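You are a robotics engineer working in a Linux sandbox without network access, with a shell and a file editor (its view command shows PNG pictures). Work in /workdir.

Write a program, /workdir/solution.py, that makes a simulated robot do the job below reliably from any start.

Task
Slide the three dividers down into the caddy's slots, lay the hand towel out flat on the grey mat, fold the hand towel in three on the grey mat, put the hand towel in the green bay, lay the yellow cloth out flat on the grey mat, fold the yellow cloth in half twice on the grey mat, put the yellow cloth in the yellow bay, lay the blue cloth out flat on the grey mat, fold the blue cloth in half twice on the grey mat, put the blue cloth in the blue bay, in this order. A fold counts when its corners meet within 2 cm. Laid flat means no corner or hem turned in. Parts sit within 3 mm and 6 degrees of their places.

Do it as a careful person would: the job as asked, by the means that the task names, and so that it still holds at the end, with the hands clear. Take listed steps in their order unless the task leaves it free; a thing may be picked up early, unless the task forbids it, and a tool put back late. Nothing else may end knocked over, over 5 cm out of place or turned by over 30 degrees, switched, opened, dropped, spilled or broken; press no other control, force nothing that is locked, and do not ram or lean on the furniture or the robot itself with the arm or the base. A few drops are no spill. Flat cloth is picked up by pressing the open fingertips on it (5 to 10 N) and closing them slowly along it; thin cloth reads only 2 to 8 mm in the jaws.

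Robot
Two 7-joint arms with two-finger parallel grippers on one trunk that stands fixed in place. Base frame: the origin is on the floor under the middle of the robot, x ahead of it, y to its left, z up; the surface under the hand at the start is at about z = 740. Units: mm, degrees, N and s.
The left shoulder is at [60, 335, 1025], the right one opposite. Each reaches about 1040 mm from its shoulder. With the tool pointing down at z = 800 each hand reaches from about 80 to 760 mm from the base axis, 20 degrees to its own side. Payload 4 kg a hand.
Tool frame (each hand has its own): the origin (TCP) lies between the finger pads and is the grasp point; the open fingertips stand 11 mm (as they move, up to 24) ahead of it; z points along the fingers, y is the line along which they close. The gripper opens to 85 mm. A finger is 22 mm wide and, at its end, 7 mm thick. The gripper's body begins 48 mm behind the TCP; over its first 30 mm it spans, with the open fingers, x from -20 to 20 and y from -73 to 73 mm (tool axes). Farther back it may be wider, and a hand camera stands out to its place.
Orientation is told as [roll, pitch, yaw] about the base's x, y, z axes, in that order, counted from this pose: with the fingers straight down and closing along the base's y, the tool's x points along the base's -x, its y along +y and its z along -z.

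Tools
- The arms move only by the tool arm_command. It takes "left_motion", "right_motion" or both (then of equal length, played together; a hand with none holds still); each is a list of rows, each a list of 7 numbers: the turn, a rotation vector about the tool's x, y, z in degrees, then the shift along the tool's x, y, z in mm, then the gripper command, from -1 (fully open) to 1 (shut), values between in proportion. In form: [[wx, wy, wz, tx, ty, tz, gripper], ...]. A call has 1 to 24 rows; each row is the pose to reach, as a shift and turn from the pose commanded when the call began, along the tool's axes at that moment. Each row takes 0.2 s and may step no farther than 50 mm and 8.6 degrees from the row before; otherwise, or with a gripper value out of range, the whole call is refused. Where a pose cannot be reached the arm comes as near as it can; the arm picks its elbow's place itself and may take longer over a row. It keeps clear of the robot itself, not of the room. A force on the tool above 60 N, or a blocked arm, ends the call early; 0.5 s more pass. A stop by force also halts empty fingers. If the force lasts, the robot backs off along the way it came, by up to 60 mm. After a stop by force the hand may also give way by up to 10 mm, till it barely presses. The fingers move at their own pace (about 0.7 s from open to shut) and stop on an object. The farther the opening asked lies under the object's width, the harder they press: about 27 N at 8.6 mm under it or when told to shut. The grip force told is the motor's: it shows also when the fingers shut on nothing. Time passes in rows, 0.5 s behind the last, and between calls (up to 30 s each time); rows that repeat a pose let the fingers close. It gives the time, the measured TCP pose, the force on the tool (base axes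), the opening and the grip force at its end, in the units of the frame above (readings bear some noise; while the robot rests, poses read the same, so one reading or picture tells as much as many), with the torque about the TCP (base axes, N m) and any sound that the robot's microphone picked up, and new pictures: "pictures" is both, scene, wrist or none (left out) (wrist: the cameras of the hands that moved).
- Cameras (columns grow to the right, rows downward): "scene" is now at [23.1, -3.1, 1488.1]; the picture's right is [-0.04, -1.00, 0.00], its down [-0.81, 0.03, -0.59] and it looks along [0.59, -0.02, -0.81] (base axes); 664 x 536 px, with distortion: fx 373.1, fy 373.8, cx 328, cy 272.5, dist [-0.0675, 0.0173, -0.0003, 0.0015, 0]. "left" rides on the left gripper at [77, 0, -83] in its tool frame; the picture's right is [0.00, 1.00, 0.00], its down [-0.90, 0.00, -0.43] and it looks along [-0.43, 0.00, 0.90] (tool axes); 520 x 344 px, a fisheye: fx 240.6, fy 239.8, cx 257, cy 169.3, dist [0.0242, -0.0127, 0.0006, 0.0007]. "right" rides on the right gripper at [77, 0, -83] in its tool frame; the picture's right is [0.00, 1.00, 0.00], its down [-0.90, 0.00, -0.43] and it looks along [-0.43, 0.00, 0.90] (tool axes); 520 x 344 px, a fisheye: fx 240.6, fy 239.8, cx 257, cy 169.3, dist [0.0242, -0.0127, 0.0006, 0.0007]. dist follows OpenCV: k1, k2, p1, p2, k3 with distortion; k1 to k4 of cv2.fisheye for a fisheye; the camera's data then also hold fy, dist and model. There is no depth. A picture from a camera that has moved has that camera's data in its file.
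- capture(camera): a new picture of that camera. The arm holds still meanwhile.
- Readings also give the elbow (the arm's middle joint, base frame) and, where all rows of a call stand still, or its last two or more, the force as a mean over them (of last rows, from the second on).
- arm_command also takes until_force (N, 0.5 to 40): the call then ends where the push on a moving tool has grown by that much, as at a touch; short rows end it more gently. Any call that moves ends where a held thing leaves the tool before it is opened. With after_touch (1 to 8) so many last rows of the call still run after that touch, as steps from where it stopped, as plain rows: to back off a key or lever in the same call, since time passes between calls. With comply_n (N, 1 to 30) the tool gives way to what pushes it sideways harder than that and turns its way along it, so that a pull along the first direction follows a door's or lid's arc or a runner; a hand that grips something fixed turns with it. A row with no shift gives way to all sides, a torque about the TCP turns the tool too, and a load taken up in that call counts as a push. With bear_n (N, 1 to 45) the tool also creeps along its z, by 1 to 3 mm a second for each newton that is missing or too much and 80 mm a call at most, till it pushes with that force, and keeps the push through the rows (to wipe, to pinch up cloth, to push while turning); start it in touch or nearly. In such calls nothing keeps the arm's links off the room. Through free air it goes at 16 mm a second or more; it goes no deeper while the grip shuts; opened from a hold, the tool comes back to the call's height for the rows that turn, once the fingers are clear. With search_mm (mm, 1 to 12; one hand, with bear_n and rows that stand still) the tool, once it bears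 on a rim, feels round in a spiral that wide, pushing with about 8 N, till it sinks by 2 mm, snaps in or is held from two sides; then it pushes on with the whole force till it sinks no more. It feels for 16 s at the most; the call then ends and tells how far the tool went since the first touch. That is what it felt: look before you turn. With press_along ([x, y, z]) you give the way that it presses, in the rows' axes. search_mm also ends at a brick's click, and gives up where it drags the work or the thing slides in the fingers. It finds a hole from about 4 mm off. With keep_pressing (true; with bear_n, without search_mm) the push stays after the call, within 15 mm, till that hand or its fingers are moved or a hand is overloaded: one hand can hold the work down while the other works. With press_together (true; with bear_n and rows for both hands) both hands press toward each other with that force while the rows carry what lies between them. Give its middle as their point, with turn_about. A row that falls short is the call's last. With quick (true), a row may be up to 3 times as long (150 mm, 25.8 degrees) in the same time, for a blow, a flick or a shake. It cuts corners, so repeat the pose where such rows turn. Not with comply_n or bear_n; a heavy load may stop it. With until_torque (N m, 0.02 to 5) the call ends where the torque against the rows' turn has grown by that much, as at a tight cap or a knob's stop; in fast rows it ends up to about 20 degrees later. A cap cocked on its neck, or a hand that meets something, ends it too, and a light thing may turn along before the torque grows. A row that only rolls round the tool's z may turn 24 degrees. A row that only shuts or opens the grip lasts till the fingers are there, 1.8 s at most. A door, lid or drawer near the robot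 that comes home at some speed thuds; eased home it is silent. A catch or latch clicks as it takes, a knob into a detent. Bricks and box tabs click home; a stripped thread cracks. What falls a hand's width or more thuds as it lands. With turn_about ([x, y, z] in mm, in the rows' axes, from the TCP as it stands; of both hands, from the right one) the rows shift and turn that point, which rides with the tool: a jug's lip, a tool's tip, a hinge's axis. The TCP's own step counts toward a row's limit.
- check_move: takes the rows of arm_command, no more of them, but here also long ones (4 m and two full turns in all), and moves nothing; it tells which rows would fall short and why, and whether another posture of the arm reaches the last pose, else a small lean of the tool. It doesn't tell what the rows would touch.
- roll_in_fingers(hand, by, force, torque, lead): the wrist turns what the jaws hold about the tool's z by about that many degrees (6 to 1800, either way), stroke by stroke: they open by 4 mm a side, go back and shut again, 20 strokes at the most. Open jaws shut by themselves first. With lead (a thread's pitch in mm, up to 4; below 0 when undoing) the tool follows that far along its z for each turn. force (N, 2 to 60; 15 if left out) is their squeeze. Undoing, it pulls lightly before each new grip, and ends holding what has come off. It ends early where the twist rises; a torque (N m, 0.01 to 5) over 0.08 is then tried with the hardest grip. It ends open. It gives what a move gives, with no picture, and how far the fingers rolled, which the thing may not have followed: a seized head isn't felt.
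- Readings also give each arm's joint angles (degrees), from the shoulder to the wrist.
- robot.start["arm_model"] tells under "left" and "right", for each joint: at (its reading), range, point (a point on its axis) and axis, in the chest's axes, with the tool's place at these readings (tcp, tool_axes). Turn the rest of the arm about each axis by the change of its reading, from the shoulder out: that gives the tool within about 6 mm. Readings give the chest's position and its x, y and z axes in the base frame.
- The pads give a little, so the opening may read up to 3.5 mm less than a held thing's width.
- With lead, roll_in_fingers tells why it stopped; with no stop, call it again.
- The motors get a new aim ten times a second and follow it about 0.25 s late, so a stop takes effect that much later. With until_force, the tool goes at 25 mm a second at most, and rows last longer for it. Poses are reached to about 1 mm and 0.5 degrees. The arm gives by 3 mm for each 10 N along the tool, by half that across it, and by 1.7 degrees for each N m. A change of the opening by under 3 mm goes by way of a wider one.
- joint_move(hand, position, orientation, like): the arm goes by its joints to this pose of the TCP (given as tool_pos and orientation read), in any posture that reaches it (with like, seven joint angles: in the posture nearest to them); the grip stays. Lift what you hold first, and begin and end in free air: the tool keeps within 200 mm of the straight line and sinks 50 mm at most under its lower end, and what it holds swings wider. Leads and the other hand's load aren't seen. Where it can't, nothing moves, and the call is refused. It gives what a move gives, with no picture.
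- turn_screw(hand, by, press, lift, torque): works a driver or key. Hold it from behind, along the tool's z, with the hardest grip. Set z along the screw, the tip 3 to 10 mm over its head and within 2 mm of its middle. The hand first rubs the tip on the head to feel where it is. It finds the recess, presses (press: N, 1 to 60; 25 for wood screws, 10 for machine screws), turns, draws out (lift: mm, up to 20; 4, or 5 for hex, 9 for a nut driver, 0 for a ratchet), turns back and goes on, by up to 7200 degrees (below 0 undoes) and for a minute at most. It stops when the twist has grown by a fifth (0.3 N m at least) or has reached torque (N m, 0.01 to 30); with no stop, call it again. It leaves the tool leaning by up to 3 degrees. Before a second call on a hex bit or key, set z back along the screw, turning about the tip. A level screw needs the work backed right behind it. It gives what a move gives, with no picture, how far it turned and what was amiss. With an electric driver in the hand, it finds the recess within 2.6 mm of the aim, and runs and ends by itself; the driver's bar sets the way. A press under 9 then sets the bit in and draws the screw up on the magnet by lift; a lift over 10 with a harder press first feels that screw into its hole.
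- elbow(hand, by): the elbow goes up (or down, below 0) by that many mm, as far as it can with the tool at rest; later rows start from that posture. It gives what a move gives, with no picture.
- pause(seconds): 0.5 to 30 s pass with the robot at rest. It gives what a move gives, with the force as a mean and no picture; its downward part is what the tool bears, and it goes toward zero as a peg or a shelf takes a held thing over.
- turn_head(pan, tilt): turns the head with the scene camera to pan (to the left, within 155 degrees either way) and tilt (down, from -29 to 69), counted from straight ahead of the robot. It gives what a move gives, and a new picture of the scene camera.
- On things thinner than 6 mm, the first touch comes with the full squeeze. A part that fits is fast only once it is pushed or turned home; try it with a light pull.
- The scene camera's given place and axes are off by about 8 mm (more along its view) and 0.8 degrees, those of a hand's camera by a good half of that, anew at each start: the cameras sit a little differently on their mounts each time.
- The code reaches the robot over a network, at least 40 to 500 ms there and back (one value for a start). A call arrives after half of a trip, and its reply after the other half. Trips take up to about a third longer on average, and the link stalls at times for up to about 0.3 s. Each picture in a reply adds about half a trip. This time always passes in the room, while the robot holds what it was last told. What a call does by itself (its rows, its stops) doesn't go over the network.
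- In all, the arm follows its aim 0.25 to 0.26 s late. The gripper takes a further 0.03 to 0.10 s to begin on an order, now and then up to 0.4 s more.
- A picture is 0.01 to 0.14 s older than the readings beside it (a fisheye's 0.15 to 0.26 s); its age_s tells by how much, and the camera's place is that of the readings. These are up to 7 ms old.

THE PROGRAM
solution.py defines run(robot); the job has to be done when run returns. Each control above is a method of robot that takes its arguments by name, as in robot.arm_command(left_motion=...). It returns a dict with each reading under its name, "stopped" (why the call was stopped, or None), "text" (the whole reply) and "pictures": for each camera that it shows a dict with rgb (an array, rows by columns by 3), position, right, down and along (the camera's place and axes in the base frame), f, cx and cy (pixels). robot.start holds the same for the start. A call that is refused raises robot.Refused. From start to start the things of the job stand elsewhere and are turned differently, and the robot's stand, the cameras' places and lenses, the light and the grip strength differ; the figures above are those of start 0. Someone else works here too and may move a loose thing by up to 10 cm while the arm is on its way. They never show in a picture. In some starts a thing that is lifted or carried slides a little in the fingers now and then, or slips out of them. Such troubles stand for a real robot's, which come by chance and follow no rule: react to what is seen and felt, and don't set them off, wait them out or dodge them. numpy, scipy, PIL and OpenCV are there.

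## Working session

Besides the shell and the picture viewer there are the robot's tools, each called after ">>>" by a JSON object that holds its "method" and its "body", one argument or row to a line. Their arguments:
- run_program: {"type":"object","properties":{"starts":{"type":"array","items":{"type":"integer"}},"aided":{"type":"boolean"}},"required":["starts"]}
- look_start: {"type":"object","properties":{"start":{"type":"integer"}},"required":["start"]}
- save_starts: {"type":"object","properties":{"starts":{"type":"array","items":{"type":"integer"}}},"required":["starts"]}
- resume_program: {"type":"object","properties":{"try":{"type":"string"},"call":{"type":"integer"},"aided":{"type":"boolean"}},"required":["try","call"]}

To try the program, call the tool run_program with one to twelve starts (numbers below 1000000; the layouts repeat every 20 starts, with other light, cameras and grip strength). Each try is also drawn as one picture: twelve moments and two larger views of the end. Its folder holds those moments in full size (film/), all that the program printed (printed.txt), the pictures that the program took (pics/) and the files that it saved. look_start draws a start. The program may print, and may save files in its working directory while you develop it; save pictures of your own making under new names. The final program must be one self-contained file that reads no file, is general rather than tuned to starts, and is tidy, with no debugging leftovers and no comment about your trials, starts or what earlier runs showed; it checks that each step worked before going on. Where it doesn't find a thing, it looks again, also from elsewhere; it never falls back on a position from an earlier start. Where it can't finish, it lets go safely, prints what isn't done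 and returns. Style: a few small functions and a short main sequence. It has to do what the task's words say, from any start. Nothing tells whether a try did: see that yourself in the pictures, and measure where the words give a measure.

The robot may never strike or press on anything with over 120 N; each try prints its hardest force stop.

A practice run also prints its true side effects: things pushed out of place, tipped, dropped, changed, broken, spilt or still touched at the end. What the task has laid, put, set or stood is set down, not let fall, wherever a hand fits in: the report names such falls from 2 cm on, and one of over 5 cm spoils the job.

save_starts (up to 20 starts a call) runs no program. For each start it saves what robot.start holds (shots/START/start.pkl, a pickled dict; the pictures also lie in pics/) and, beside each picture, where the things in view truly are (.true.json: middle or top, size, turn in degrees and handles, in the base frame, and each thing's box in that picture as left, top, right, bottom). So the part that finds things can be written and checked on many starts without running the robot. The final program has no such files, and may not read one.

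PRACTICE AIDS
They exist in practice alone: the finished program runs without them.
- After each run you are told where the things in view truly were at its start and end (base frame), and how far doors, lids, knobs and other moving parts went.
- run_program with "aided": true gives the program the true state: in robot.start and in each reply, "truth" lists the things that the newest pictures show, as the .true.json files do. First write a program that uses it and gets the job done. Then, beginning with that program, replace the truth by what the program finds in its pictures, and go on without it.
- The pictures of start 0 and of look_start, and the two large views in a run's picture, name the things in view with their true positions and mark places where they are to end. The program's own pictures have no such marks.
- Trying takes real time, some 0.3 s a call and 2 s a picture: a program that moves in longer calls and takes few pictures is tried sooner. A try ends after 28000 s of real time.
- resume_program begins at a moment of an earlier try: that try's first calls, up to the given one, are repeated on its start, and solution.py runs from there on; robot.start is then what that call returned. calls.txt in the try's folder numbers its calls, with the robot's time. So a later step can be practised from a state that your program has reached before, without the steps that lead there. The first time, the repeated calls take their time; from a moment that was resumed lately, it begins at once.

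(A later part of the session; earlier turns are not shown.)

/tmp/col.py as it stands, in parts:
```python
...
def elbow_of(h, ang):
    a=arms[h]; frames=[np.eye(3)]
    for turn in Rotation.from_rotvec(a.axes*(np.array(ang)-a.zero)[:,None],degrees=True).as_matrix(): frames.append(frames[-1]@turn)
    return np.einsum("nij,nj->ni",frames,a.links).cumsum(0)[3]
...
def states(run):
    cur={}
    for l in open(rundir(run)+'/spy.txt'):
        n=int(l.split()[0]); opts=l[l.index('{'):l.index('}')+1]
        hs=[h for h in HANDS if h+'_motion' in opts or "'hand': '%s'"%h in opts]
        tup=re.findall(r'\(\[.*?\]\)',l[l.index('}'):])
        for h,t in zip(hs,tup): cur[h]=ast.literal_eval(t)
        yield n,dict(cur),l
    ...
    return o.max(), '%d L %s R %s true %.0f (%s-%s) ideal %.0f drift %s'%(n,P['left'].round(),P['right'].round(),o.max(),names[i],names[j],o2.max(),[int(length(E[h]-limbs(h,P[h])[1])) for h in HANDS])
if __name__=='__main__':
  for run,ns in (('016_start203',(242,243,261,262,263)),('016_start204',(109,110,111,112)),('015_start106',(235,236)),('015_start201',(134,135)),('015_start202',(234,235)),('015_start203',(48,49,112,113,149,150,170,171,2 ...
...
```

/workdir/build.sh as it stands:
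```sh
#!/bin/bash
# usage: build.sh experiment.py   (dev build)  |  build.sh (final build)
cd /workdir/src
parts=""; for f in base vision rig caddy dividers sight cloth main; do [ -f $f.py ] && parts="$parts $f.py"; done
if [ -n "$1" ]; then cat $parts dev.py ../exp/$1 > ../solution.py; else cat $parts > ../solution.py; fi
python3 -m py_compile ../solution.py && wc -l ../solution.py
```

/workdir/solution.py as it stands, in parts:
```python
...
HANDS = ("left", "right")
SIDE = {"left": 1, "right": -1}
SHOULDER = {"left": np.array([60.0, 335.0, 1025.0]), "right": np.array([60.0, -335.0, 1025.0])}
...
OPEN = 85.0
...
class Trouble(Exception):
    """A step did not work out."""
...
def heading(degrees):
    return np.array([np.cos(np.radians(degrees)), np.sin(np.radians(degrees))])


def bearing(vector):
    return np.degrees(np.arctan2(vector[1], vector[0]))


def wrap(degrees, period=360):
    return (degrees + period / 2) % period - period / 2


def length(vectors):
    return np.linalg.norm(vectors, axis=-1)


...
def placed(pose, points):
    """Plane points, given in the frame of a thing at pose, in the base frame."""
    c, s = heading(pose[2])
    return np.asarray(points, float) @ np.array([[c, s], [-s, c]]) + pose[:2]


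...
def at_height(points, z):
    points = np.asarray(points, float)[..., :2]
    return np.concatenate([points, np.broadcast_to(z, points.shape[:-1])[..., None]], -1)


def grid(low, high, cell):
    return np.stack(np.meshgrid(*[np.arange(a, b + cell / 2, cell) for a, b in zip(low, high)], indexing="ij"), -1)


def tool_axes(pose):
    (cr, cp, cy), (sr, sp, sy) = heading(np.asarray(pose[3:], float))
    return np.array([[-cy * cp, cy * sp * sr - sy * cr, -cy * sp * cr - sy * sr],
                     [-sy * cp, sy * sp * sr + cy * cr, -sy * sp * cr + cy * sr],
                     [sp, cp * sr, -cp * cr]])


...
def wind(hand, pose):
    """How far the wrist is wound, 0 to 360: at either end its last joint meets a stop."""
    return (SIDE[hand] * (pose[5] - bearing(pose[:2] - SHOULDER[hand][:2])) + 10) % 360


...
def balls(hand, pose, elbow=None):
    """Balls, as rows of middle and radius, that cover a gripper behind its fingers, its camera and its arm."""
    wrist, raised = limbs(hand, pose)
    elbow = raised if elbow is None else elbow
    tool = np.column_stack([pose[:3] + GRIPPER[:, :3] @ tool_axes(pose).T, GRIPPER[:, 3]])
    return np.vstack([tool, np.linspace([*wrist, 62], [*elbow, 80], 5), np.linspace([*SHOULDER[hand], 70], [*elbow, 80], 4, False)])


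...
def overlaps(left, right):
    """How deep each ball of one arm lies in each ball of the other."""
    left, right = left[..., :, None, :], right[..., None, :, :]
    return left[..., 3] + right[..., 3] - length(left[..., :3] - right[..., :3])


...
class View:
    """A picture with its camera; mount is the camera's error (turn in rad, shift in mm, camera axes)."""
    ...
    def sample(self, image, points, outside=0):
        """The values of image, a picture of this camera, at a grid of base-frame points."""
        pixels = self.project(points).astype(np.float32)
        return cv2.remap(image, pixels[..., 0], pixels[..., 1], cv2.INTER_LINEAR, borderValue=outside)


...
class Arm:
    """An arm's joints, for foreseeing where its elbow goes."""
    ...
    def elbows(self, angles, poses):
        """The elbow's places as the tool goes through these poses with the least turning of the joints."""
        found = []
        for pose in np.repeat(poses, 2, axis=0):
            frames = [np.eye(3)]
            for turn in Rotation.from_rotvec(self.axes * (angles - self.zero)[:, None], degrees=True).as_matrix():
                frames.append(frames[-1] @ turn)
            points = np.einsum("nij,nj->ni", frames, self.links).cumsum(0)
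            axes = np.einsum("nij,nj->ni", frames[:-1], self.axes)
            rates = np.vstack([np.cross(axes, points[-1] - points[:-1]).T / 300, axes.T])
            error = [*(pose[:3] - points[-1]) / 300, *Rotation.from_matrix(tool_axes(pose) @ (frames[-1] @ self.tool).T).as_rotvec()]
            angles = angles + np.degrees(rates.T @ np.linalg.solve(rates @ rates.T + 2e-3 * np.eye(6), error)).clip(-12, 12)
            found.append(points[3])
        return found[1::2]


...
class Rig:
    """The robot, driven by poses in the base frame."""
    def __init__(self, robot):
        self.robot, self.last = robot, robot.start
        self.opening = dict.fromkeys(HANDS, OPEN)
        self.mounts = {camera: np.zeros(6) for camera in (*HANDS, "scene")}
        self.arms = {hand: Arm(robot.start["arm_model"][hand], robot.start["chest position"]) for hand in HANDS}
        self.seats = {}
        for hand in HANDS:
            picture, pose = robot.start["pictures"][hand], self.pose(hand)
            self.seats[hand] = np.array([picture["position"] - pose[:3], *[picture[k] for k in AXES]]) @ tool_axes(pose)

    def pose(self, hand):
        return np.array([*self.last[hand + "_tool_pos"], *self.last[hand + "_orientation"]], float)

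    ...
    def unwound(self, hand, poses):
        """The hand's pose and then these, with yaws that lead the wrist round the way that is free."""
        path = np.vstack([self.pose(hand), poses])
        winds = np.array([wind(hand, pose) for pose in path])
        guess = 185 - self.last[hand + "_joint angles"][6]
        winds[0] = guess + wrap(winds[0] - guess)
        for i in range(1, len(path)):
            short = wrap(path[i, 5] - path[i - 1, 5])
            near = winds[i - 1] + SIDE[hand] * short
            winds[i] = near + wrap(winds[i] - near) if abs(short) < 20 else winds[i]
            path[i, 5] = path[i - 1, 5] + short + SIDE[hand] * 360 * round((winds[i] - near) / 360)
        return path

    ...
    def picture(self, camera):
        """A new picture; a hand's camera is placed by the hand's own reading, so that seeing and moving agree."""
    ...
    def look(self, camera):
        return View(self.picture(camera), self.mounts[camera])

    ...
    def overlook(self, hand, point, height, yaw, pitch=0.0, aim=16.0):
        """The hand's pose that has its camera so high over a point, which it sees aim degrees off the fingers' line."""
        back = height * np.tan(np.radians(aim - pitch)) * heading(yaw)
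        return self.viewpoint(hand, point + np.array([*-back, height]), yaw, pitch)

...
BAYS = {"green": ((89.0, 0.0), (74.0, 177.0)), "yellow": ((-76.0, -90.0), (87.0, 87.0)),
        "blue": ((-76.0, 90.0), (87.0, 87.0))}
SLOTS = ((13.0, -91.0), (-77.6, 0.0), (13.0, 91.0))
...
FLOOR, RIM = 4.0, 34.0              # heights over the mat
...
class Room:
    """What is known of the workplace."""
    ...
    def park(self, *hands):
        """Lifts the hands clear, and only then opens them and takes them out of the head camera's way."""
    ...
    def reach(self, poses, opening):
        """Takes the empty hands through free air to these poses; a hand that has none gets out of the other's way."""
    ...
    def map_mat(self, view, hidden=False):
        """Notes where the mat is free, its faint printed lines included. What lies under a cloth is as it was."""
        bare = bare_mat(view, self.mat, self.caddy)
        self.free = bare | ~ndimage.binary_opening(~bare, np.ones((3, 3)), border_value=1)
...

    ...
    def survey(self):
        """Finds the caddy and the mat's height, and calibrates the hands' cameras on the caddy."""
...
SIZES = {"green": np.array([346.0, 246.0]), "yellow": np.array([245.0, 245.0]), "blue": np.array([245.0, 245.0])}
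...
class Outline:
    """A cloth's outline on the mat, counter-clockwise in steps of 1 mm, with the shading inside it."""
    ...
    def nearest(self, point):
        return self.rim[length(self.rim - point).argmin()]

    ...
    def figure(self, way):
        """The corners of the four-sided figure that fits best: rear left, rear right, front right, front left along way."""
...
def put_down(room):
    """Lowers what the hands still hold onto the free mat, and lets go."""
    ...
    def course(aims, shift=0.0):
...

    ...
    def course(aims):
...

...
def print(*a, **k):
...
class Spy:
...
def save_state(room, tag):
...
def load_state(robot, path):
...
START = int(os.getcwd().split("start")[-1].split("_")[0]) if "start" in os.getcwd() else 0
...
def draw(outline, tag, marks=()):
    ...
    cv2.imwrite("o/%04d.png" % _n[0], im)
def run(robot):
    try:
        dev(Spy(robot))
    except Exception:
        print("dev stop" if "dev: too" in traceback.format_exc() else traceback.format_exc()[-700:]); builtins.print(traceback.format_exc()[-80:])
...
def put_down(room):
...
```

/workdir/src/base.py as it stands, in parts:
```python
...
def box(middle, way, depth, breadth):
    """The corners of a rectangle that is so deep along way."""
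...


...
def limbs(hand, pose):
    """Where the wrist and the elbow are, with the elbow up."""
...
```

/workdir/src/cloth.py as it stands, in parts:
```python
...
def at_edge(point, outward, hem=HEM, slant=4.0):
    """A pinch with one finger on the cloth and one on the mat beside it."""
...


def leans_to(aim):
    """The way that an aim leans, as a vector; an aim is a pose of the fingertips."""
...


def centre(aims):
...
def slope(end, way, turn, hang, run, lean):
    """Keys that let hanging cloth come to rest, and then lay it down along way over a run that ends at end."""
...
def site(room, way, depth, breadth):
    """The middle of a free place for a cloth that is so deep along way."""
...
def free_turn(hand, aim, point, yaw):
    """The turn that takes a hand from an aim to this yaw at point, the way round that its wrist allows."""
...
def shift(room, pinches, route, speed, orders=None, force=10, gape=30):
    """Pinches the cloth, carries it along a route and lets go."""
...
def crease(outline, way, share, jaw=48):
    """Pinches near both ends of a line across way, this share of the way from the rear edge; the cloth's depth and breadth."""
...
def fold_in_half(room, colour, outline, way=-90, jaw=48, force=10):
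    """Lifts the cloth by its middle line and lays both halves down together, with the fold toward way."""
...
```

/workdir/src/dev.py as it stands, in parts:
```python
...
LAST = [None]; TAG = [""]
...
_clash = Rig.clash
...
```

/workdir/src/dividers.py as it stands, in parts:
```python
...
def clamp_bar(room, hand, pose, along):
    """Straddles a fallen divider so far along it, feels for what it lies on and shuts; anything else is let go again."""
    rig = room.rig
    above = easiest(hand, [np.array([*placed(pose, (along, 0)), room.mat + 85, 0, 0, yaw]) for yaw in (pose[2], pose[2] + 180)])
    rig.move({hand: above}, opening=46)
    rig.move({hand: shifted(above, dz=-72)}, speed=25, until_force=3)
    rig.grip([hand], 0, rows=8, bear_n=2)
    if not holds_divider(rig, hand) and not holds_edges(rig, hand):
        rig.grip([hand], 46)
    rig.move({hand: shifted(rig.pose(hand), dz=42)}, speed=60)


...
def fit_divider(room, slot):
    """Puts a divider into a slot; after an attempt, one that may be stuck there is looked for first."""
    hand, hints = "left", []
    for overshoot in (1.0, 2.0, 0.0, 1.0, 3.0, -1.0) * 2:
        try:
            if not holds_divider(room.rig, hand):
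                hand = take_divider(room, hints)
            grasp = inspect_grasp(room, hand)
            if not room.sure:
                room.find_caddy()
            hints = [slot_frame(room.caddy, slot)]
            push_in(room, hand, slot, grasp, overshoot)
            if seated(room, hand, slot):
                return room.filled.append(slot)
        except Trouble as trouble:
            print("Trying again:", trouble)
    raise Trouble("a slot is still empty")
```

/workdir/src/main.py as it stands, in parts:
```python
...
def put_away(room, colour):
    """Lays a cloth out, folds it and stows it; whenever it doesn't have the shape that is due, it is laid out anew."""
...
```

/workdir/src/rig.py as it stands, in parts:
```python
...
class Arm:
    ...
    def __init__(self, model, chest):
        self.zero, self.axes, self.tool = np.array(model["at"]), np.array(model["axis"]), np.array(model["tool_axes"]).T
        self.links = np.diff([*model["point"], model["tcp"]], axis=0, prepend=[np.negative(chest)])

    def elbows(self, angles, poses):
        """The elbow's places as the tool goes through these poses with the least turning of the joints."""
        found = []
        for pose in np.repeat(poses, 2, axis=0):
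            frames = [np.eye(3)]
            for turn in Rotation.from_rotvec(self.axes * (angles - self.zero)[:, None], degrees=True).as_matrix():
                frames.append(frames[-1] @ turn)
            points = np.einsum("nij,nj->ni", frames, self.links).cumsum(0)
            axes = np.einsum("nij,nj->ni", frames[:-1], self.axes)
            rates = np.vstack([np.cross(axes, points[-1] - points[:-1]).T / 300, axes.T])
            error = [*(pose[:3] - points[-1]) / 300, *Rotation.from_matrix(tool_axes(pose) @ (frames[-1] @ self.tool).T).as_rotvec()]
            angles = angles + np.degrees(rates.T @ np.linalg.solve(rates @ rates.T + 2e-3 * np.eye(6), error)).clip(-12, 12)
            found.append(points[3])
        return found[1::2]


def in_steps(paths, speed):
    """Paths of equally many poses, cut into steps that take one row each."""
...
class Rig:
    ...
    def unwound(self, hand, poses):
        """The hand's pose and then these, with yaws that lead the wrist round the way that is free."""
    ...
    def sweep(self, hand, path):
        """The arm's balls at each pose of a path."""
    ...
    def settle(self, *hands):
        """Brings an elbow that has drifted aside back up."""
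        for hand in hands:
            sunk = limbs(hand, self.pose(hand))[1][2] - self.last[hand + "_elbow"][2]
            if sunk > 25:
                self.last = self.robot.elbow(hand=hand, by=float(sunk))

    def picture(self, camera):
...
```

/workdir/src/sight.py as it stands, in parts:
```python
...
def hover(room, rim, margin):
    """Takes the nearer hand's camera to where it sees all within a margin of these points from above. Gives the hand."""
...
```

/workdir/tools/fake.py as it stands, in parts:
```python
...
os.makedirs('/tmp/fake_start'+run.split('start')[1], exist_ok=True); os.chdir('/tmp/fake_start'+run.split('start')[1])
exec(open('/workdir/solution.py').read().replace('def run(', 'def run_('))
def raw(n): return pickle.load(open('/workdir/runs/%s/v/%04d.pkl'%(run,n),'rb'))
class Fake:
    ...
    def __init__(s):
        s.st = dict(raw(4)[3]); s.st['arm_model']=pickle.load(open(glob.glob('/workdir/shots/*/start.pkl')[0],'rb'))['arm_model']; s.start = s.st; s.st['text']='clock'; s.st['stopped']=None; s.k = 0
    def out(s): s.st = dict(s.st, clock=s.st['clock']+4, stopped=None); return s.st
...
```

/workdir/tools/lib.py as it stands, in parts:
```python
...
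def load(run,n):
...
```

```bash
cd /workdir && python3 - <<'EOF'
p='src/dividers.py'; s=open(p).read()
s=s.replace('''            print("Trying again:", trouble)
    raise Trouble("a slot''','''            print("Trying again:", trouble)
            if room.rig.opening[hand] == 0:
                hints = [room.rig.pose(hand)[[0, 1, 5]], *hints]
    raise Trouble("a slot''').replace("after an attempt, one that may be stuck there is looked for first","one that may have stuck there or slipped on the way is looked for first")
open(p,'w').write(s)
EOF
cat > exp/e6.py <<'EOF'
RNG = np.random.default_rng(START + 17); SPINE = [0]; CAP = [1250]
class TimeUp(Exception): pass
def tile(im, tag):
    im = np.ascontiguousarray(im[..., ::-1])
    cv2.putText(im, "%d:%d" % (START, _n[0]), (5, 25), 0, 0.9, (255, 255, 255), 2); cv2.putText(im, tag, (5, 430), 0, 0.8, (0, 0, 255), 2)
    cv2.imwrite("o/%04d.png" % _n[0], im)
def flat_tile(view, middle, z, half, tag):
    pts = grid(middle - half, middle + half, 2 * half / 439)
    tile(view.sample(view.rgb, at_height(pts, z))[::-1, ::-1], tag)
def close_top(room, hand, point, tag, height=180, half=100):
    rig = room.rig
    room.reach({hand: rig.overlook(hand, at_height(point, room.mat), height, 180, 8, 10)}, OPEN)
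    flat_tile(rig.look(hand), point, room.mat + 12, half, tag)
def close_side(room, point, yaw, tag, height=115):
    rig = room.rig
    room.reach({"left": rig.overlook("left", at_height(point, room.mat), height, yaw, -28, 16)}, OPEN)
    tile(cv2.resize(rig.picture("left")["rgb"][30:250, 150:370], (440, 440), interpolation=cv2.INTER_CUBIC), tag)

def fold_again(room, colour, outline):
    kind = str(RNG.choice(["mid", "two", "roll44", "roll34"], p=[0.27, 0.15, 0.29, 0.29])); TAG[0] = "F2 " + kind
    SPINE[0] = 180 * kind.startswith("roll")
    if kind == "two":
        return fold_in_half(room, colour, outline, 0, 66, 16)
    if kind == "mid":
        (a, b), depth, breadth = crease(outline, 0, 0.5, 66)
        hang, middle = (depth - 66) / 2 + 12, site(room, 0, depth / 2, breadth)
        keys = slope(middle + (depth / 4 - 33, 0), 0, wrap(-a.outward), hang, hang + 35, 30)
        shift(room, [a._replace(point=(a.point + b.point) / 2)], lambda aims: course(aims, [(*centre(aims), k * hang, 0, 0) for k in (0.6, 1.2)] + keys, 0), 115, force=20)
        return box(middle, 0, depth / 2, breadth)
    hem = float(kind[4:])
    rear_left, rear_right, front_right, front_left = outline.figure(0)
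    rear, front = (rear_left + rear_right) / 2, (front_left + front_right) / 2
    way = bearing(front - rear)
    first, last = rear + hem * heading(way), front - hem * heading(way)
    keys = [(*first + (last - first) * k, 14 + length(last - first) * rise, 0, 45 * k) for k, rise in ((0, 0), (0.12, 0.17), (0.3, 0.3), (0.5, 0.34), (0.7, 0.28), (0.88, 0.14), (1, 0.05))]
    shift(room, [at_edge(rear, way + 180, hem)], lambda aims: course(aims, keys, way), 110)
    return box(front - 60 * heading(way), way, 122, 122)

def stow_square(room, colour, outline):
    brush, flipped, slant = RNG.random() < 0.5, RNG.random() < 0.5, 4.0
    TAG[0] = "S %s %s" % ("brush" if brush else "lean", "flip" if flipped else "nat")
    view = view_bay(room, colour)
    bay, way = placed(room.caddy, BAYS[colour][0]), wrap(room.caddy[2], 90) - 90
    flat_tile(view, bay, room.mat + 14, 130, "empty")
    rear_left, rear_right, front_right, front_left = outline.figure(SPINE[0])
    hang = length(front_left + front_right - rear_left - rear_right) / 2 - 48
    path = ([(-100, hang + 55, 15)] * 2 + [(-100, hang + 22, 15), (-50, hang + 14, 25), (-25, 60, 28), (-5, 36, 28), (13, FLOOR + 18, 26)] if brush else
            [(-50, hang + 55, 45)] * 2 + [(-50, hang + 10, 45), (-28, 56, 40), (-8, 36, 32), (13, FLOOR + 18, 26)])
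    def route(aims):
        aim = aims["right"]
        turn = free_turn("right", aim, bay, way + 90 * np.sign(aim[3]) + 180 * flipped)
        back = aim[:2] - 30 * leans_to(aim)
        return course(aims, [(*back, 0.7 * hang, 0, 0), (*back, hang + 55, 0, 0), *[(*bay + s * heading(way), h, turn, lean) for s, h, lean in path]], way)
    shift(room, [at_edge(outline.nearest((front_left + front_right) / 2), bearing(front_left - front_right) - 90, 48, slant)], route, 120, [("right",)], gape=36)

def is_stowed(room, colour):
    bay = placed(room.caddy, BAYS[colour][0])
    print("STOWED", colour, TAG[0])
    try:
        flat_tile(view_bay(room, colour), bay, room.mat + 14, 190 if colour == "green" else 130, TAG[0])
        print("caddy", room.caddy)
    except Trouble as t:
        print("after stow:", t)
    close_top(room, "right", bay, TAG[0], 230 if colour == "green" else 190, 160 if colour == "green" else 100)
    return True

_view_cloth = view_cloth
def view_cloth(room, colour, rim=None):
    if _clock[0] > CAP[0] + 100 or _clock[0] > CAP[0] and not TAG[0].startswith("F"): raise TimeUp
    o = _view_cloth(room, colour, rim)
    sides, misfit = o.sides(), o.misfit()
    print("SEEN", colour, "after", TAG[0], sides, "misfit", round(misfit, 1), "share", round(o.area / SIZES[colour].prod(), 3), "at", o.middle.round())
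    if TAG[0].startswith(("F2", "F3")) and sides[[0, 2]].max() < 150 and (colour == "green" or sides.max() < 160):
        draw(o, TAG[0] + " %d %d" % (sides[[1, 3]].mean(), sides[[0, 2]].mean()))
        if colour == "green":
            close_side(room, o.middle + (105, 0), 180, TAG[0], 130)
        else:
            close_top(room, "left", o.middle, TAG[0])
            close_side(room, o.middle + (35 if SPINE[0] else -35, 45), -100 if SPINE[0] else -80, TAG[0])
    TAG[0] = "-"
    return o
def tagged(name, tag):
    f = globals()[name]
    def g(*a, **k):
        if TAG[0] == "-": TAG[0] = tag
        return f(*a, **k)
    globals()[name] = g
tagged("spread", "spread"); tagged("fold_in_half", "F1"); tagged("fold_in_three", "F3"); tagged("stow_towel", "S towel")
_view_bay = view_bay
def view_bay(room, colour):
    v = _view_bay(room, colour)
    if colour == "green" and room.rig.last and TAG[0] == "S towel" and not getattr(room, "emptied", 0):
        room.emptied = 1; flat_tile(v, placed(room.caddy, BAYS[colour][0]), room.mat + 14, 190, "empty")
    return v

def dev(robot, room=None):
    if room is None:
        room = Room(Rig(robot)); room.survey(); save_state(room, "survey")
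        try:
            for slot in SLOTS: fit_divider(room, slot)
        except Trouble as t:
            print("DIVIDERS FAILED", t)
        print("DIVIDERS DONE")
        room.park(*HANDS)
    order = ["green", "yellow", "blue"]; order = order[START % 3:] + order[:START % 3]
    try:
        for colour in order:
            TAG[0] = "-"
            try: put_away(room, colour)
            except Trouble as t: print("GAVE UP", colour, t)
    except TimeUp:
        print("time up")
    put_down(room, "blue"); room.park(*HANDS); room.rig.picture("scene")
EOF
./build.sh e6.py
cat > tools/dry.py <<'EOF'
# kinematic dry run with predicted elbows and synthetic outlines: finds coding errors, awkward plans and arm clashes
import sys, os, pickle, glob, time, numpy as np
os.makedirs('/tmp/dry_start208', exist_ok=True); os.chdir('/tmp/dry_start208')
exec(open('/workdir/solution.py').read().replace('def run(', 'def run_('))
def raw(run, n): return pickle.load(open('/workdir/runs/%s/v/%04d.pkl'%(run,n),'rb'))
ST = pickle.load(open(glob.glob('/workdir/shots/*/start.pkl')[0],'rb'))
class Fake:
    Refused = KeyError
    def __init__(s):
        s.st = dict(ST); s.start = s.st; s.st['text']='clock'; s.worst = -99; s.low = 99
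        s.arms = {h: Arm(ST['arm_model'][h], ST['chest position']) for h in HANDS}
    def pose(s, h): return np.array([*s.st[h+'_tool_pos'],*s.st[h+'_orientation']])
    def ik(s, h, pose, angles, n=3):
        a = s.arms[h]
        for _ in range(n):
            frames=[np.eye(3)]
            for turn in Rotation.from_rotvec(a.axes*(angles-a.zero)[:,None],degrees=True).as_matrix(): frames.append(frames[-1]@turn)
            points=np.einsum("nij,nj->ni",frames,a.links).cumsum(0); axes=np.einsum("nij,nj->ni",frames[:-1],a.axes)
            rates=np.vstack([np.cross(axes,points[-1]-points[:-1]).T/300,axes.T])
            error=np.array([*(pose[:3]-points[-1])/300,*Rotation.from_matrix(tool_axes(pose)@(frames[-1]@a.tool).T).as_rotvec()])
            angles=angles+np.degrees(rates.T@np.linalg.solve(rates@rates.T+2e-3*np.eye(6),error)).clip(-12,12)
        s.st[h+'_joint angles']=list(angles); s.st[h+'_elbow']=list(points[3]); s.st[h+'_tool_pos']=list(pose[:3]); s.st[h+'_orientation']=list(wrap(pose[3:]))
        if abs(angles[6])>172 or 300*length(error[:3])>12: print('DRY limit', h, pose.round(), angles.round(), round(300*length(error[:3])))
    def out(s, dt): s.st = dict(s.st, clock=s.st['clock']+dt, stopped=None); return s.st
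    def joint_move(s, hand, position, orientation, like):
        s.ik(hand, np.array([*position,*orientation]), np.array(like), 30); return s.out(4)
    def arm_command(s, **k):
        hs=[h for h in HANDS if h+'_motion' in k]; p0={h:s.pose(h) for h in hs}; n=len(k[hs[0]+'_motion']); assert n<=24
        if k.get('until_force')==2: n=min(n,2)
        for i in range(n):
            for h in hs:
                r=np.array(k[h+'_motion'][i]); A=tool_axes(p0[h])
                R=A@Rotation.from_rotvec(r[:3],degrees=True).as_matrix()@np.diag([-1,1,-1])
                s.ik(h,np.array([*(p0[h][:3]+A@r[3:6]),*Rotation.from_matrix(R).as_euler('xyz',degrees=True)]),np.array(s.st[h+'_joint angles']))
                s.st[h+'_width']=max(3,(1-r[6])*42.5)
            s.worst=max(s.worst,overlaps(*[balls(h,s.pose(h),np.array(s.st[h+'_elbow'])) for h in HANDS]).max())
        return s.out(0.2*n+0.8)
    def elbow(s,hand,by):
        pose=s.pose(hand); like=[-SIDE[hand]*bearing(pose[:2]-SHOULDER[hand][:2])-10,35,-12,85,5,60,185-wind(hand,pose)]
        s.ik(hand,pose,np.array(like),30); return s.out(2)
    def pause(s,**k): return s.out(1)
    def turn_head(s,**k): return s.out(1)
fake=Fake(); room=load_state(Spy(fake),'/workdir/runs/010_start208/state_survey.pkl'); rig=room.rig
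scene=raw('010_start208',3) if raw('010_start208',3)[0]=='scene' else None
nums=sorted(int(f[-8:-4]) for f in glob.glob('/workdir/runs/010_start208/v/*.pkl'))
scene=next(raw('010_start208',n) for n in nums if raw('010_start208',n)[0]=='scene')
Rig.picture=lambda self,camera: scene[1]
room.map_mat(View(scene[1])); room.sure=True; room.sight_caddy=lambda hand: View(scene[1])
def shape(corners):
    corners=np.array(corners,float); pts=grid(corners.min(0)-30,corners.max(0)+30,1.0)
    m=cv2.fillPoly(np.zeros(pts.shape[:2],np.uint8),[np.int32((corners-pts[0,0])[:,::-1])],1)>0
    o=Outline(m,pts,np.full((*m.shape,3),100.)); o.view=View(scene[1]); LAST[0]=o; return o
def trial(name, f, *a):
    fake.worst=-99; t=time.time(); c=fake.st['clock']
    try: r=f(*a); r=None if r is None else (np.min(r,0).round(),np.max(r,0).round())
    except Trouble as e: r='TROUBLE %s'%e; put_down(room,'blue')
    builtins.print(name,r,'overlap',round(fake.worst),'robot s',round(fake.st['clock']-c),'cpu',round(time.time()-t,1))
room.park(*HANDS)
exec(open(sys.argv[1]).read())
EOF
cat > /tmp/d1.py <<'EOF'
def seen(c):
    o=shape(c); hover(room,o.rim,30); return o
for turn in (0,8):
    trial('three',fold_in_three,room,'green',seen(box((405,262),90+turn,346,246)))
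    trial('stow towel',stow_towel,room,'green',seen(box((405,177),90+turn,116,246)))
    trial('half',fold_in_half,room,'blue',seen(box((405,212),turn,245,245)))
for i in range(8):
    trial('again',fold_again,room,'blue',seen(box((405,150),i-3,245,122))); builtins.print(TAG[0])
    trial('stow',stow_square,room,['blue','yellow'][i%2],seen(box((465 if SPINE[0] else 405,150),i-3,120,120))); builtins.print(TAG[0])
for i in range(6):
    trial('spread flat',spread,room,'blue',seen(box((405,212),3*i,245,245)))
for i in range(4):
    trial('spread towel',spread,room,'green',seen(box((405,262),90*i,346,246)))
trial('folded',spread,room,'blue',seen(box((405,150),0,245,122)))
trial('tri',spread,room,'blue',seen([(400,560),(300,380),(400,230),(470,390)]))
trial('heap',spread,room,'yellow',seen([(700,-350),(800,-330),(810,-240),(720,-230)]))
trial('heap',spread,room,'green',seen([(640,0),(800,-30),(810,140),(680,130)]))
EOF
python3 tools/dry.py /tmp/d1.py; grep -v "PINCH" /tmp/dry_start208/log.txt | cut -c1-250 | head -30
```

```text
1761 ../solution.py
three (array([282., 162.]), array([528., 278.])) overlap -20 robot s 28 cpu 3.2
stow towel None overlap -5 robot s 29 cpu 1.8
half (array([282., 129.]), array([528., 251.])) overlap -23 robot s 24 cpu 2.8
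three (array([282., 162.]), array([528., 278.])) overlap -10 robot s 24 cpu 3.6
stow towel None overlap -21 robot s 29 cpu 2.1
half TROUBLE the arms would meet overlap -6 robot s 13 cpu 3.0
again (array([403.,  82.]), array([531., 210.])) overlap -99 robot s 19 cpu 0.7
F2 roll44
stow None overlap -99 robot s 26 cpu 1.1
S brush nat
again (array([344., 129.]), array([466., 251.])) overlap -99 robot s 20 cpu 0.8
F2 mid
stow None overlap -99 robot s 30 cpu 1.5
S lean nat
again (array([344., 129.]), array([466., 251.])) overlap 4 robot s 27 cpu 5.1
F2 two
stow None overlap -99 robot s 27 cpu 1.1
S lean flip
again (array([406.,  89.]), array([528., 211.])) overlap -99 robot s 17 cpu 0.7
F2 roll34
stow None overlap -99 robot s 32 cpu 1.4
S lean flip
again (array([344., 129.]), array([466., 251.])) overlap -99 robot s 20 cpu 0.6
F2 mid
stow None overlap -99 robot s 26 cpu 1.0
S brush nat
again (array([344., 129.]), array([466., 251.])) overlap 4 robot s 24 cpu 5.5
F2 two
stow None overlap -99 robot s 32 cpu 1.0
S lean nat
again (array([403.,  89.]), array([531., 217.])) overlap -99 robot s 17 cpu 0.7
F2 roll34
stow None overlap -99 robot s 25 cpu 0.9
S lean nat
again (array([344., 129.]), array([466., 251.])) overlap -99 robot s 20 cpu 0.7
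F2 mid
stow None overlap -99 robot s 32 cpu 1.4
S lean flip
spread flat (array([282., 127.]), array([528., 372.])) overlap -19 robot s 33 cpu 4.0
spread flat (array([282., 127.]), array([528., 372.])) overlap -9 robot s 29 cpu 7.6
spread flat (array([282., 127.]), array([528., 372.])) overlap -10 robot s 29 cpu 8.7
spread flat TROUBLE the arms would meet overlap 7 robot s 34 cpu 7.1
spread flat TROUBLE the arms would meet overlap 2 robot s 32 cpu 9.2
spread flat (array([282., 127.]), array([528., 372.])) overlap -12 robot s 32 cpu 7.8
spread towel (array([282., 132.]), array([528., 478.])) overlap -22 robot s 29 cpu 6.6
spread towel (array([282., 131.]), array([528., 469.])) overlap -99 robot s 25 cpu 3.2
spread towel (array([282., 132.]), array([528., 478.])) overlap 2 robot s 29 cpu 6.7
spread towel (array([282., 132.]), array([528., 478.])) overlap 6 robot s 27 cpu 5.4
folded (array([315., 222.]), array([495., 568.])) overlap -99 robot s 27 cpu 1.2
tri (array([315., 222.]), array([495., 568.])) overlap -99 robot s 24 cpu 2.3
heap (array([315., 164.]), array([495., 510.])) overlap -33 robot s 30 cpu 3.1
heap (array([315., 185.]), array([495., 610.])) overlap -99 robot s 33 cpu 2.8
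[70 176s r19] CLASH 46 {'left': ([511.0, 227.0, 778.0, 0.0, 0.0, -172.0], [512.0, 141.0, 778.0, -30.0, 0.0, -180.0]), 'right': ([298.0, 197.0, 778.0, 0.0, 0.0, 8.0], [298.0, 141.0, 778.0, 30.0, 0.0, 0.0])}
[107 262s r24] DRY limit right [ 321. -193.  944.   -1.    8. -167.] [-79.  -7. -99. 127. -10.  44.  -0.] 20
[125 310s r30] CLASH 4 {'left': ([406.0, 204.0, 772.0, 0.0, -21.0, -91.0], [448.0, 241.0, 775.0, -39.0, -18.0, -90.0]), 'right': ([404.0, 98.0, 773.0, -0.0, 15.0, -91.0], [440.0, 141.0, 779.0, -18.0, 9.0, -90.0])}
[194 483s r43] CLASH 4 {'left': ([403.0, 203.0, 772.0, -0.0, -21.0, -88.0], [448.0, 241.0, 775.0, -39.0, -18.0, -90.0]), 'right': ([407.0, 98.0, 773.0, 0.0, 15.0, -88.0], [440.0, 141.0, 779.0, -18.0, 9.0, -90.0])}
[305 759s r77] CLASH 7 {'left': ([494.0, 301.0, 776.0, 4.0, 1.0, -171.0], [474.0, 289.0, 1060.0, 0.0, 0.0, -135.0]), 'right': ([293.0, 268.0, 776.0, -4.0, 4.0, 9.0], [336.0, 151.0, 1060.0, 0.0, 0.0, -326.0])}
[307 764s r78] CLASH -2 {'left': ([474.0, 289.0, 1060.0, 0.0, 0.0, -135.0], [510.0, 325.0, 1060.0, 0.0, 0.0, -135.0]), 'right': ([336.0, 151.0, 1060.0, 0.0, 0.0, 34.0], [300.0, 115.0, 1060.0, 0.0, 0.0, -324.0])}
[308 765s r79] CLASH 28 {'left': ([480.0, 295.0, 1060.0, 0.0, 0.0, -135.0], [508.0, 162.0, 775.0, -42.0, 0.0, -180.0]), 'right': ([330.0, 145.0, 1060.0, 0.0, 0.0, 35.0], [302.0, 161.0, 774.0, 47.0, 0.0, -360.0])}
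[321 796s r87] CLASH 2 {'left': ([490.0, 305.0, 776.0, 4.0, 1.0, -168.0], [474.0, 289.0, 1060.0, 0.0, 0.0, -135.0]), 'right': ([290.0, 263.0, 776.0, -4.0, 3.0, 12.0], [336.0, 151.0, 1060.0, 0.0, 0.0, -326.0])}
[323 800s r88] CLASH 12 {'left': ([480.0, 295.0, 1060.0, 0.0, 0.0, -135.0], [508.0, 162.0, 775.0, -42.0, 0.0, -180.0]), 'right': ([330.0, 145.0, 1060.0, 0.0, 0.0, 35.0], [302.0, 161.0, 774.0, 47.0, 0.0, -360.0])}
[371 919s r108] DRY limit right [497. 108. 881. -26.  10. -84.] [ 38.  91. -16. -28.  -9. 134.  53.] 50
[380 940s r115] CLASH 2 {'right': ([405.0, 112.0, 1138.0, 0.0, 1.0, -90.0], [300.0, 166.0, 774.0, -45.0, 1.0, -180.0]), 'left': ([405.0, 328.0, 1138.0, 0.0, 0.0, -90.0], [510.0, 166.0, 775.0, -43.0, -1.0, -180.0])}
[393 973s r120] CLASH -3 {'right': ([301.0, 137.0, 776.0, 4.0, 0.0, 0.0], [336.0, 151.0, 1138.0, 0.0, 0.0, 34.0]), 'left': ([509.0, 137.0, 776.0, -4.0, 0.0, -180.0], [474.0, 289.0, 1138.0, 0.0, 0.0, -135.0])}
[395 977s r121] CLASH 6 {'right': ([329.0, 144.0, 1138.0, 0.0, 0.0, 35.0], [300.0, 166.0, 774.0, 45.0, -1.0, 0.0]), 'left': ([481.0, 296.0, 1138.0, 0.0, 0.0, -135.0], [510.0, 166.0, 775.0, -43.0, -1.0, -180.0])}
[434 1079s r129] DRY limit right [390. 386. 886.  18. -16.  -4.] [ 78.  95. -30. -46.  40. 100. 127.] 93
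[434 1079s r130] DRY limit right [355. -20. 965.   6.  -5. -22.] [  51.   99.   -3. -104.   71.  173.  179.] 0
[434 1079s r130] DRY limit right [352. -65. 974.   4.  -4. -24.] [  32.   95.   14. -107.   69.  194.  189.] 3
[434 1079s r130] DRY limit right [ 348. -110.  982.    3.   -3.  -26.] [  22.   92.   19. -109.   57.  203.  185.] 0
[434 1079s r130] DRY limit right [ 344. -155.  991.    1.   -1.  -28.] [  14.   89.   20. -111.   48.  208.  182.] 0
[434 1079s r130] DRY limit right [ 340. -200. 1000.    0.    0.  -30.] [   6.   87.   20. -112.   41.  211.  181.] 0
[434 1079s r130] DRY limit right [ 340. -200. 1000.    0.    0.  -30.] [   6.   87.   20. -112.   41.  211.  181.] 0
```

```bash
cd /workdir && python3 - <<'EOF'
import pickle,glob
st=pickle.load(open(glob.glob('/workdir/shots/*/start.pkl')[0],'rb')); print(st['arm_model']['left']['range'], st['arm_model']['right']['range'])
p='src/rig.py'; s=open(p).read()
s=s.replace('''        self.links = np.diff(''','''        self.stops = np.transpose(model["range"])
        self.links = np.diff(''')
s=s.replace('''            angles = angles + np.degrees(rates.T @ np.linalg.solve(rates @ rates.T + 2e-3 * np.eye(6), error)).clip(-12, 12)
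''','''            change = np.degrees(rates.T @ np.linalg.solve(rates @ rates.T + 2e-3 * np.eye(6), error))
            angles = np.clip(angles + change.clip(-12, 12), *self.stops)
''')
s=s.replace('''            sunk = limbs(hand, self.pose(hand))[1][2] - self.last[hand + "_elbow"][2]
            if sunk > 25:
                self.last = self.robot.elbow(hand=hand, by=float(sunk))
''','''            drift = limbs(hand, self.pose(hand))[1] - self.last[hand + "_elbow"]
            if length(drift) > 70:
                self.last = self.robot.elbow(hand=hand, by=float(max(drift[2], 0) + 5))
''')
open(p,'w').write(s)
p='tools/dry.py'; s=open(p).read()
s=s.replace(".clip(-12,12)\n",".clip(-12,12); angles=np.clip(angles,*a.stops)\n")
s=s.replace("room.park(*HANDS)\n","""names=['tcp','g+','g-','cam','body','conn','b2','b3','b4','wr','f1','f2','f3','elb','sh','u1','u2','u3']
def _c2(self, goals):
    paths = dict(zip(goals, in_steps([self.unwound(hand, poses) for hand, poses in goals.items()], 240)))
    B=[self.sweep(hand, paths.get(hand, [self.pose(hand)])) for hand in HANDS]; o=overlaps(*B); k,i,j=np.unravel_index(o.argmax(),o.shape)
    if o.max()>0 and len(goals)==2:
        P=[paths[h][k] for h in HANDS]
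        builtins.print('   clash',round(o.max()),'step',k,'of',len(o),names[i],names[j],P[0].round(),P[1].round(),'drift',[(b[k,13,:3]-limbs(h,p)[1]).round() for h,p,b in zip(HANDS,P,B)],'drift0',[round(length(b[0,13,:3]-limbs(h,paths[h][0])[1])) for h,b in zip(HANDS,B)])
    return _clash(self, goals)
Rig.clash=_c2
room.park(*HANDS)
""")
open(p,'w').write(s)
EOF
./build.sh e6.py; cat > /tmp/d2.py <<'EOF'
def seen(c):
    o=shape(c); hover(room,o.rim,30); return o
for turn in (0,8,-8,4):
    trial('three',fold_in_three,room,'green',seen(box((405,262),90+turn,346,246)))
    trial('half',fold_in_half,room,'blue',seen(box((405,250),turn,245,245)))
for i in range(8):
    trial('spread flat',spread,room,'blue',seen(box((405,250),3*i-9,245,245)))
for i in range(4):
    trial('spread towel',spread,room,'green',seen(box((405,300),3*i,246,346)))
EOF
python3 tools/dry.py /tmp/d2.py; grep -v "PINCH" /tmp/dry_start208/log.txt | cut -c1-250 | head -30
```

```text
[[-175.0, 175.0], [-126.0, 126.0], [-175.0, 175.0], [2.0, 145.0], [-175.0, 175.0], [-117.0, 117.0], [-175.0, 175.0]] [[-175.0, 175.0], [-126.0, 126.0], [-175.0, 175.0], [2.0, 145.0], [-175.0, 175.0], [-117.0, 117.0], [-175.0, 175.0]]
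1763 ../solution.py
three (array([282., 162.]), array([528., 278.])) overlap -20 robot s 28 cpu 3.4
half (array([282., 129.]), array([528., 251.])) overlap -9 robot s 22 cpu 3.0
   clash 26 step 23 of 24 f3 f2 [ 513.  171.  785.  -30.    0. -180.] [297. 171. 785.  30.   0.   0.] drift [array([-58., -87., -20.]), array([ 77., -51., -12.])] drift0 [52, 34]
three TROUBLE the arms would meet overlap -19 robot s 15 cpu 3.4
   clash 17 step 13 of 14 f3 f1 [ 512.  141.  778.  -30.    0. -180.] [298. 141. 778.  30.   0.   0.] drift [array([-57., -75., -14.]), array([ 74., -59.,  -9.])] drift0 [49, 37]
half TROUBLE the arms would meet overlap -8 robot s 13 cpu 2.4
   clash 12 step 23 of 24 f3 f2 [513. 171. 785. -30.   0. 180.] [297. 171. 785.  30.   0.   0.] drift [array([-47., -71., -13.]), array([ 78., -51., -12.])] drift0 [28, 31]
three TROUBLE the arms would meet overlap -8 robot s 13 cpu 3.1
   clash 21 step 13 of 14 f3 f1 [512. 141. 778. -30.   0. 180.] [298. 141. 778.  30.   0.   0.] drift [array([-60., -79., -16.]), array([ 74., -59.,  -9.])] drift0 [43, 32]
half TROUBLE the arms would meet overlap 0 robot s 14 cpu 2.4
   clash 14 step 24 of 25 f3 f2 [ 513.  171.  785.  -30.    0. -180.] [297. 171. 785.  30.   0.   0.] drift [array([-49., -74., -14.]), array([ 78., -52., -12.])] drift0 [35, 42]
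three TROUBLE the arms would meet overlap -22 robot s 13 cpu 3.4
   clash 5 step 13 of 14 f2 f1 [ 512.  141.  778.  -30.    0. -180.] [298. 141. 778.  30.   0.   0.] drift [array([-45., -60.,  -7.]), array([ 74., -59.,  -9.])] drift0 [30, 44]
half (array([283., 129.]), array([527., 251.])) overlap 5 robot s 20 cpu 2.9
   clash 0 step 2 of 9 cam cam [487. 337. 865.   2.   7.  81.] [454. 136. 865.  -0.   7. -99.] drift [array([-4., 44., -3.]), array([ 30., -26.,  -1.])] drift0 [43, 44]
   clash 0 step 0 of 3 cam cam [ 422.  319. 1060.    1.    8.   81.] [ 388.  121. 1060.    1.    8.  -99.] drift [array([-1., 22., -1.]), array([ 27., -18.,  -0.])] drift0 [22, 33]
   clash 13 step 15 of 31 cam cam [ 308.  438. 1000.  -11.    2.  163.] [496. 375. 997.  30.  -7. -17.] drift [array([  4., -19.,  -1.]), array([ 32., -18.,   0.])] drift0 [21, 32]
spread flat TROUBLE the arms would meet overlap 0 robot s 36 cpu 6.2
spread flat (array([282., 127.]), array([528., 372.])) overlap -21 robot s 28 cpu 5.0
   clash 2 step 11 of 32 f3 wr [ 496.  469. 1012.   -7.    2. -151.] [ 316.  364. 1011.  -18.    5. -151.] drift [array([  9., -36.,  -2.]), array([10., -5.,  7.])] drift0 [15, 23]
spread flat (array([282., 127.]), array([528., 372.])) overlap 2 robot s 28 cpu 5.3
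   clash 48 step 29 of 33 f3 f2 [ 508.  250.  823.  -37.    0. -180.] [ 302.  250.  823.  -37.    0. -180.] drift [array([ -67., -119.,  -36.]), array([ 81., -49., -12.])] drift0 [38, 24]
spread flat TROUBLE the arms would meet overlap -22 robot s 34 cpu 6.1
spread flat (array([282., 127.]), array([528., 372.])) overlap -19 robot s 33 cpu 6.7
spread flat (array([282., 127.]), array([528., 372.])) overlap -19 robot s 33 cpu 7.0
spread flat (array([282., 127.]), array([528., 372.])) overlap -19 robot s 32 cpu 6.7
spread flat (array([282., 127.]), array([528., 372.])) overlap -19 robot s 32 cpu 8.6
spread towel (array([282., 131.]), array([528., 469.])) overlap -99 robot s 25 cpu 3.4
spread towel (array([282., 132.]), array([528., 478.])) overlap -10 robot s 31 cpu 6.1
spread towel (array([282., 131.]), array([528., 469.])) overlap -99 robot s 25 cpu 4.5
spread towel (array([282., 132.]), array([528., 478.])) overlap -8 robot s 29 cpu 5.2
[212 505s r87] DRY limit right [514. 142. 868. -29.  11. -90.] [ 36.  84. -17.   2. -10. 117.  49.] 47
[213 507s r88] DRY limit right [514. 142. 868. -29.  11. -90.] [ 36.  84. -17.   2. -10. 117.  49.] 47
[213 507s r88] DRY limit right [514. 142. 868. -29.  11. -90.] [ 36.  84. -17.   2. -10. 117.  49.] 47
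[213 507s r88] DRY limit right [514. 142. 868. -29.  11. -90.] [ 36.  84. -17.   2. -11. 117.  49.] 47
[213 507s r88] DRY limit right [514. 142. 868. -29.  11. -90.] [ 35.  84. -16.   2. -11. 117.  49.] 47
[213 507s r88] DRY limit right [514. 142. 868. -29.  11. -90.] [ 35.  84. -16.   2. -11. 117.  49.] 47
[239 568s r99] DRY limit right [514. 142. 868. -29.  11. -90.] [ 36.  84. -28.   2.   2. 117.  50.] 51
[240 570s r99] DRY limit right [514. 142. 868. -29.  11. -90.] [ 36.  84. -28.   2.   1. 117.  50.] 50
[240 570s r99] DRY limit right [514. 142. 868. -29.  11. -90.] [ 36.  84. -28.   2.   1. 117.  50.] 50
[240 570s r99] DRY limit right [514. 142. 868. -29.  11. -90.] [ 36.  84. -28.   2.   1. 117.  50.] 50
```

```bash
cd /workdir && cat > /tmp/el.py <<'EOF'
exec(open('/tmp/col.py').read().split("if __name__")[0])
out=[]
for run in ['016_start%d'%s for s in (106,111,119,201,202,203,204,205)]:
    prev=None; pc=0
    for n,cur,l in states(run):
        clock=float(l[l.index('}')+1:].split()[0])
        if ' elbow ' in l and prev and len(prev)==2:
            h='left' if "'left'" in l else 'right'
            d=lambda c: length(elbow_of(h,c[h][5])-limbs(h,np.array(c[h][0]+c[h][1]))[1])
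            out.append((d(prev),d(cur),clock-pc,length(np.array(cur[h][0])-prev[h][0])))
        prev,pc=cur,clock
out=np.array(out); print(len(out)); print(np.percentile(out,(5,25,50,75,95,100),axis=0))
EOF
python3 /tmp/el.py
```

```text
80
[[ 89.7  41.4   1.6   0.1]
 [130.8  48.3   1.9   0.3]
 [162.5  54.7   2.    0.5]
 [227.   61.1   2.3   0.7]
 [343.9  74.1   3.    1. ]
 [375.  199.4   3.5   2. ]]
```

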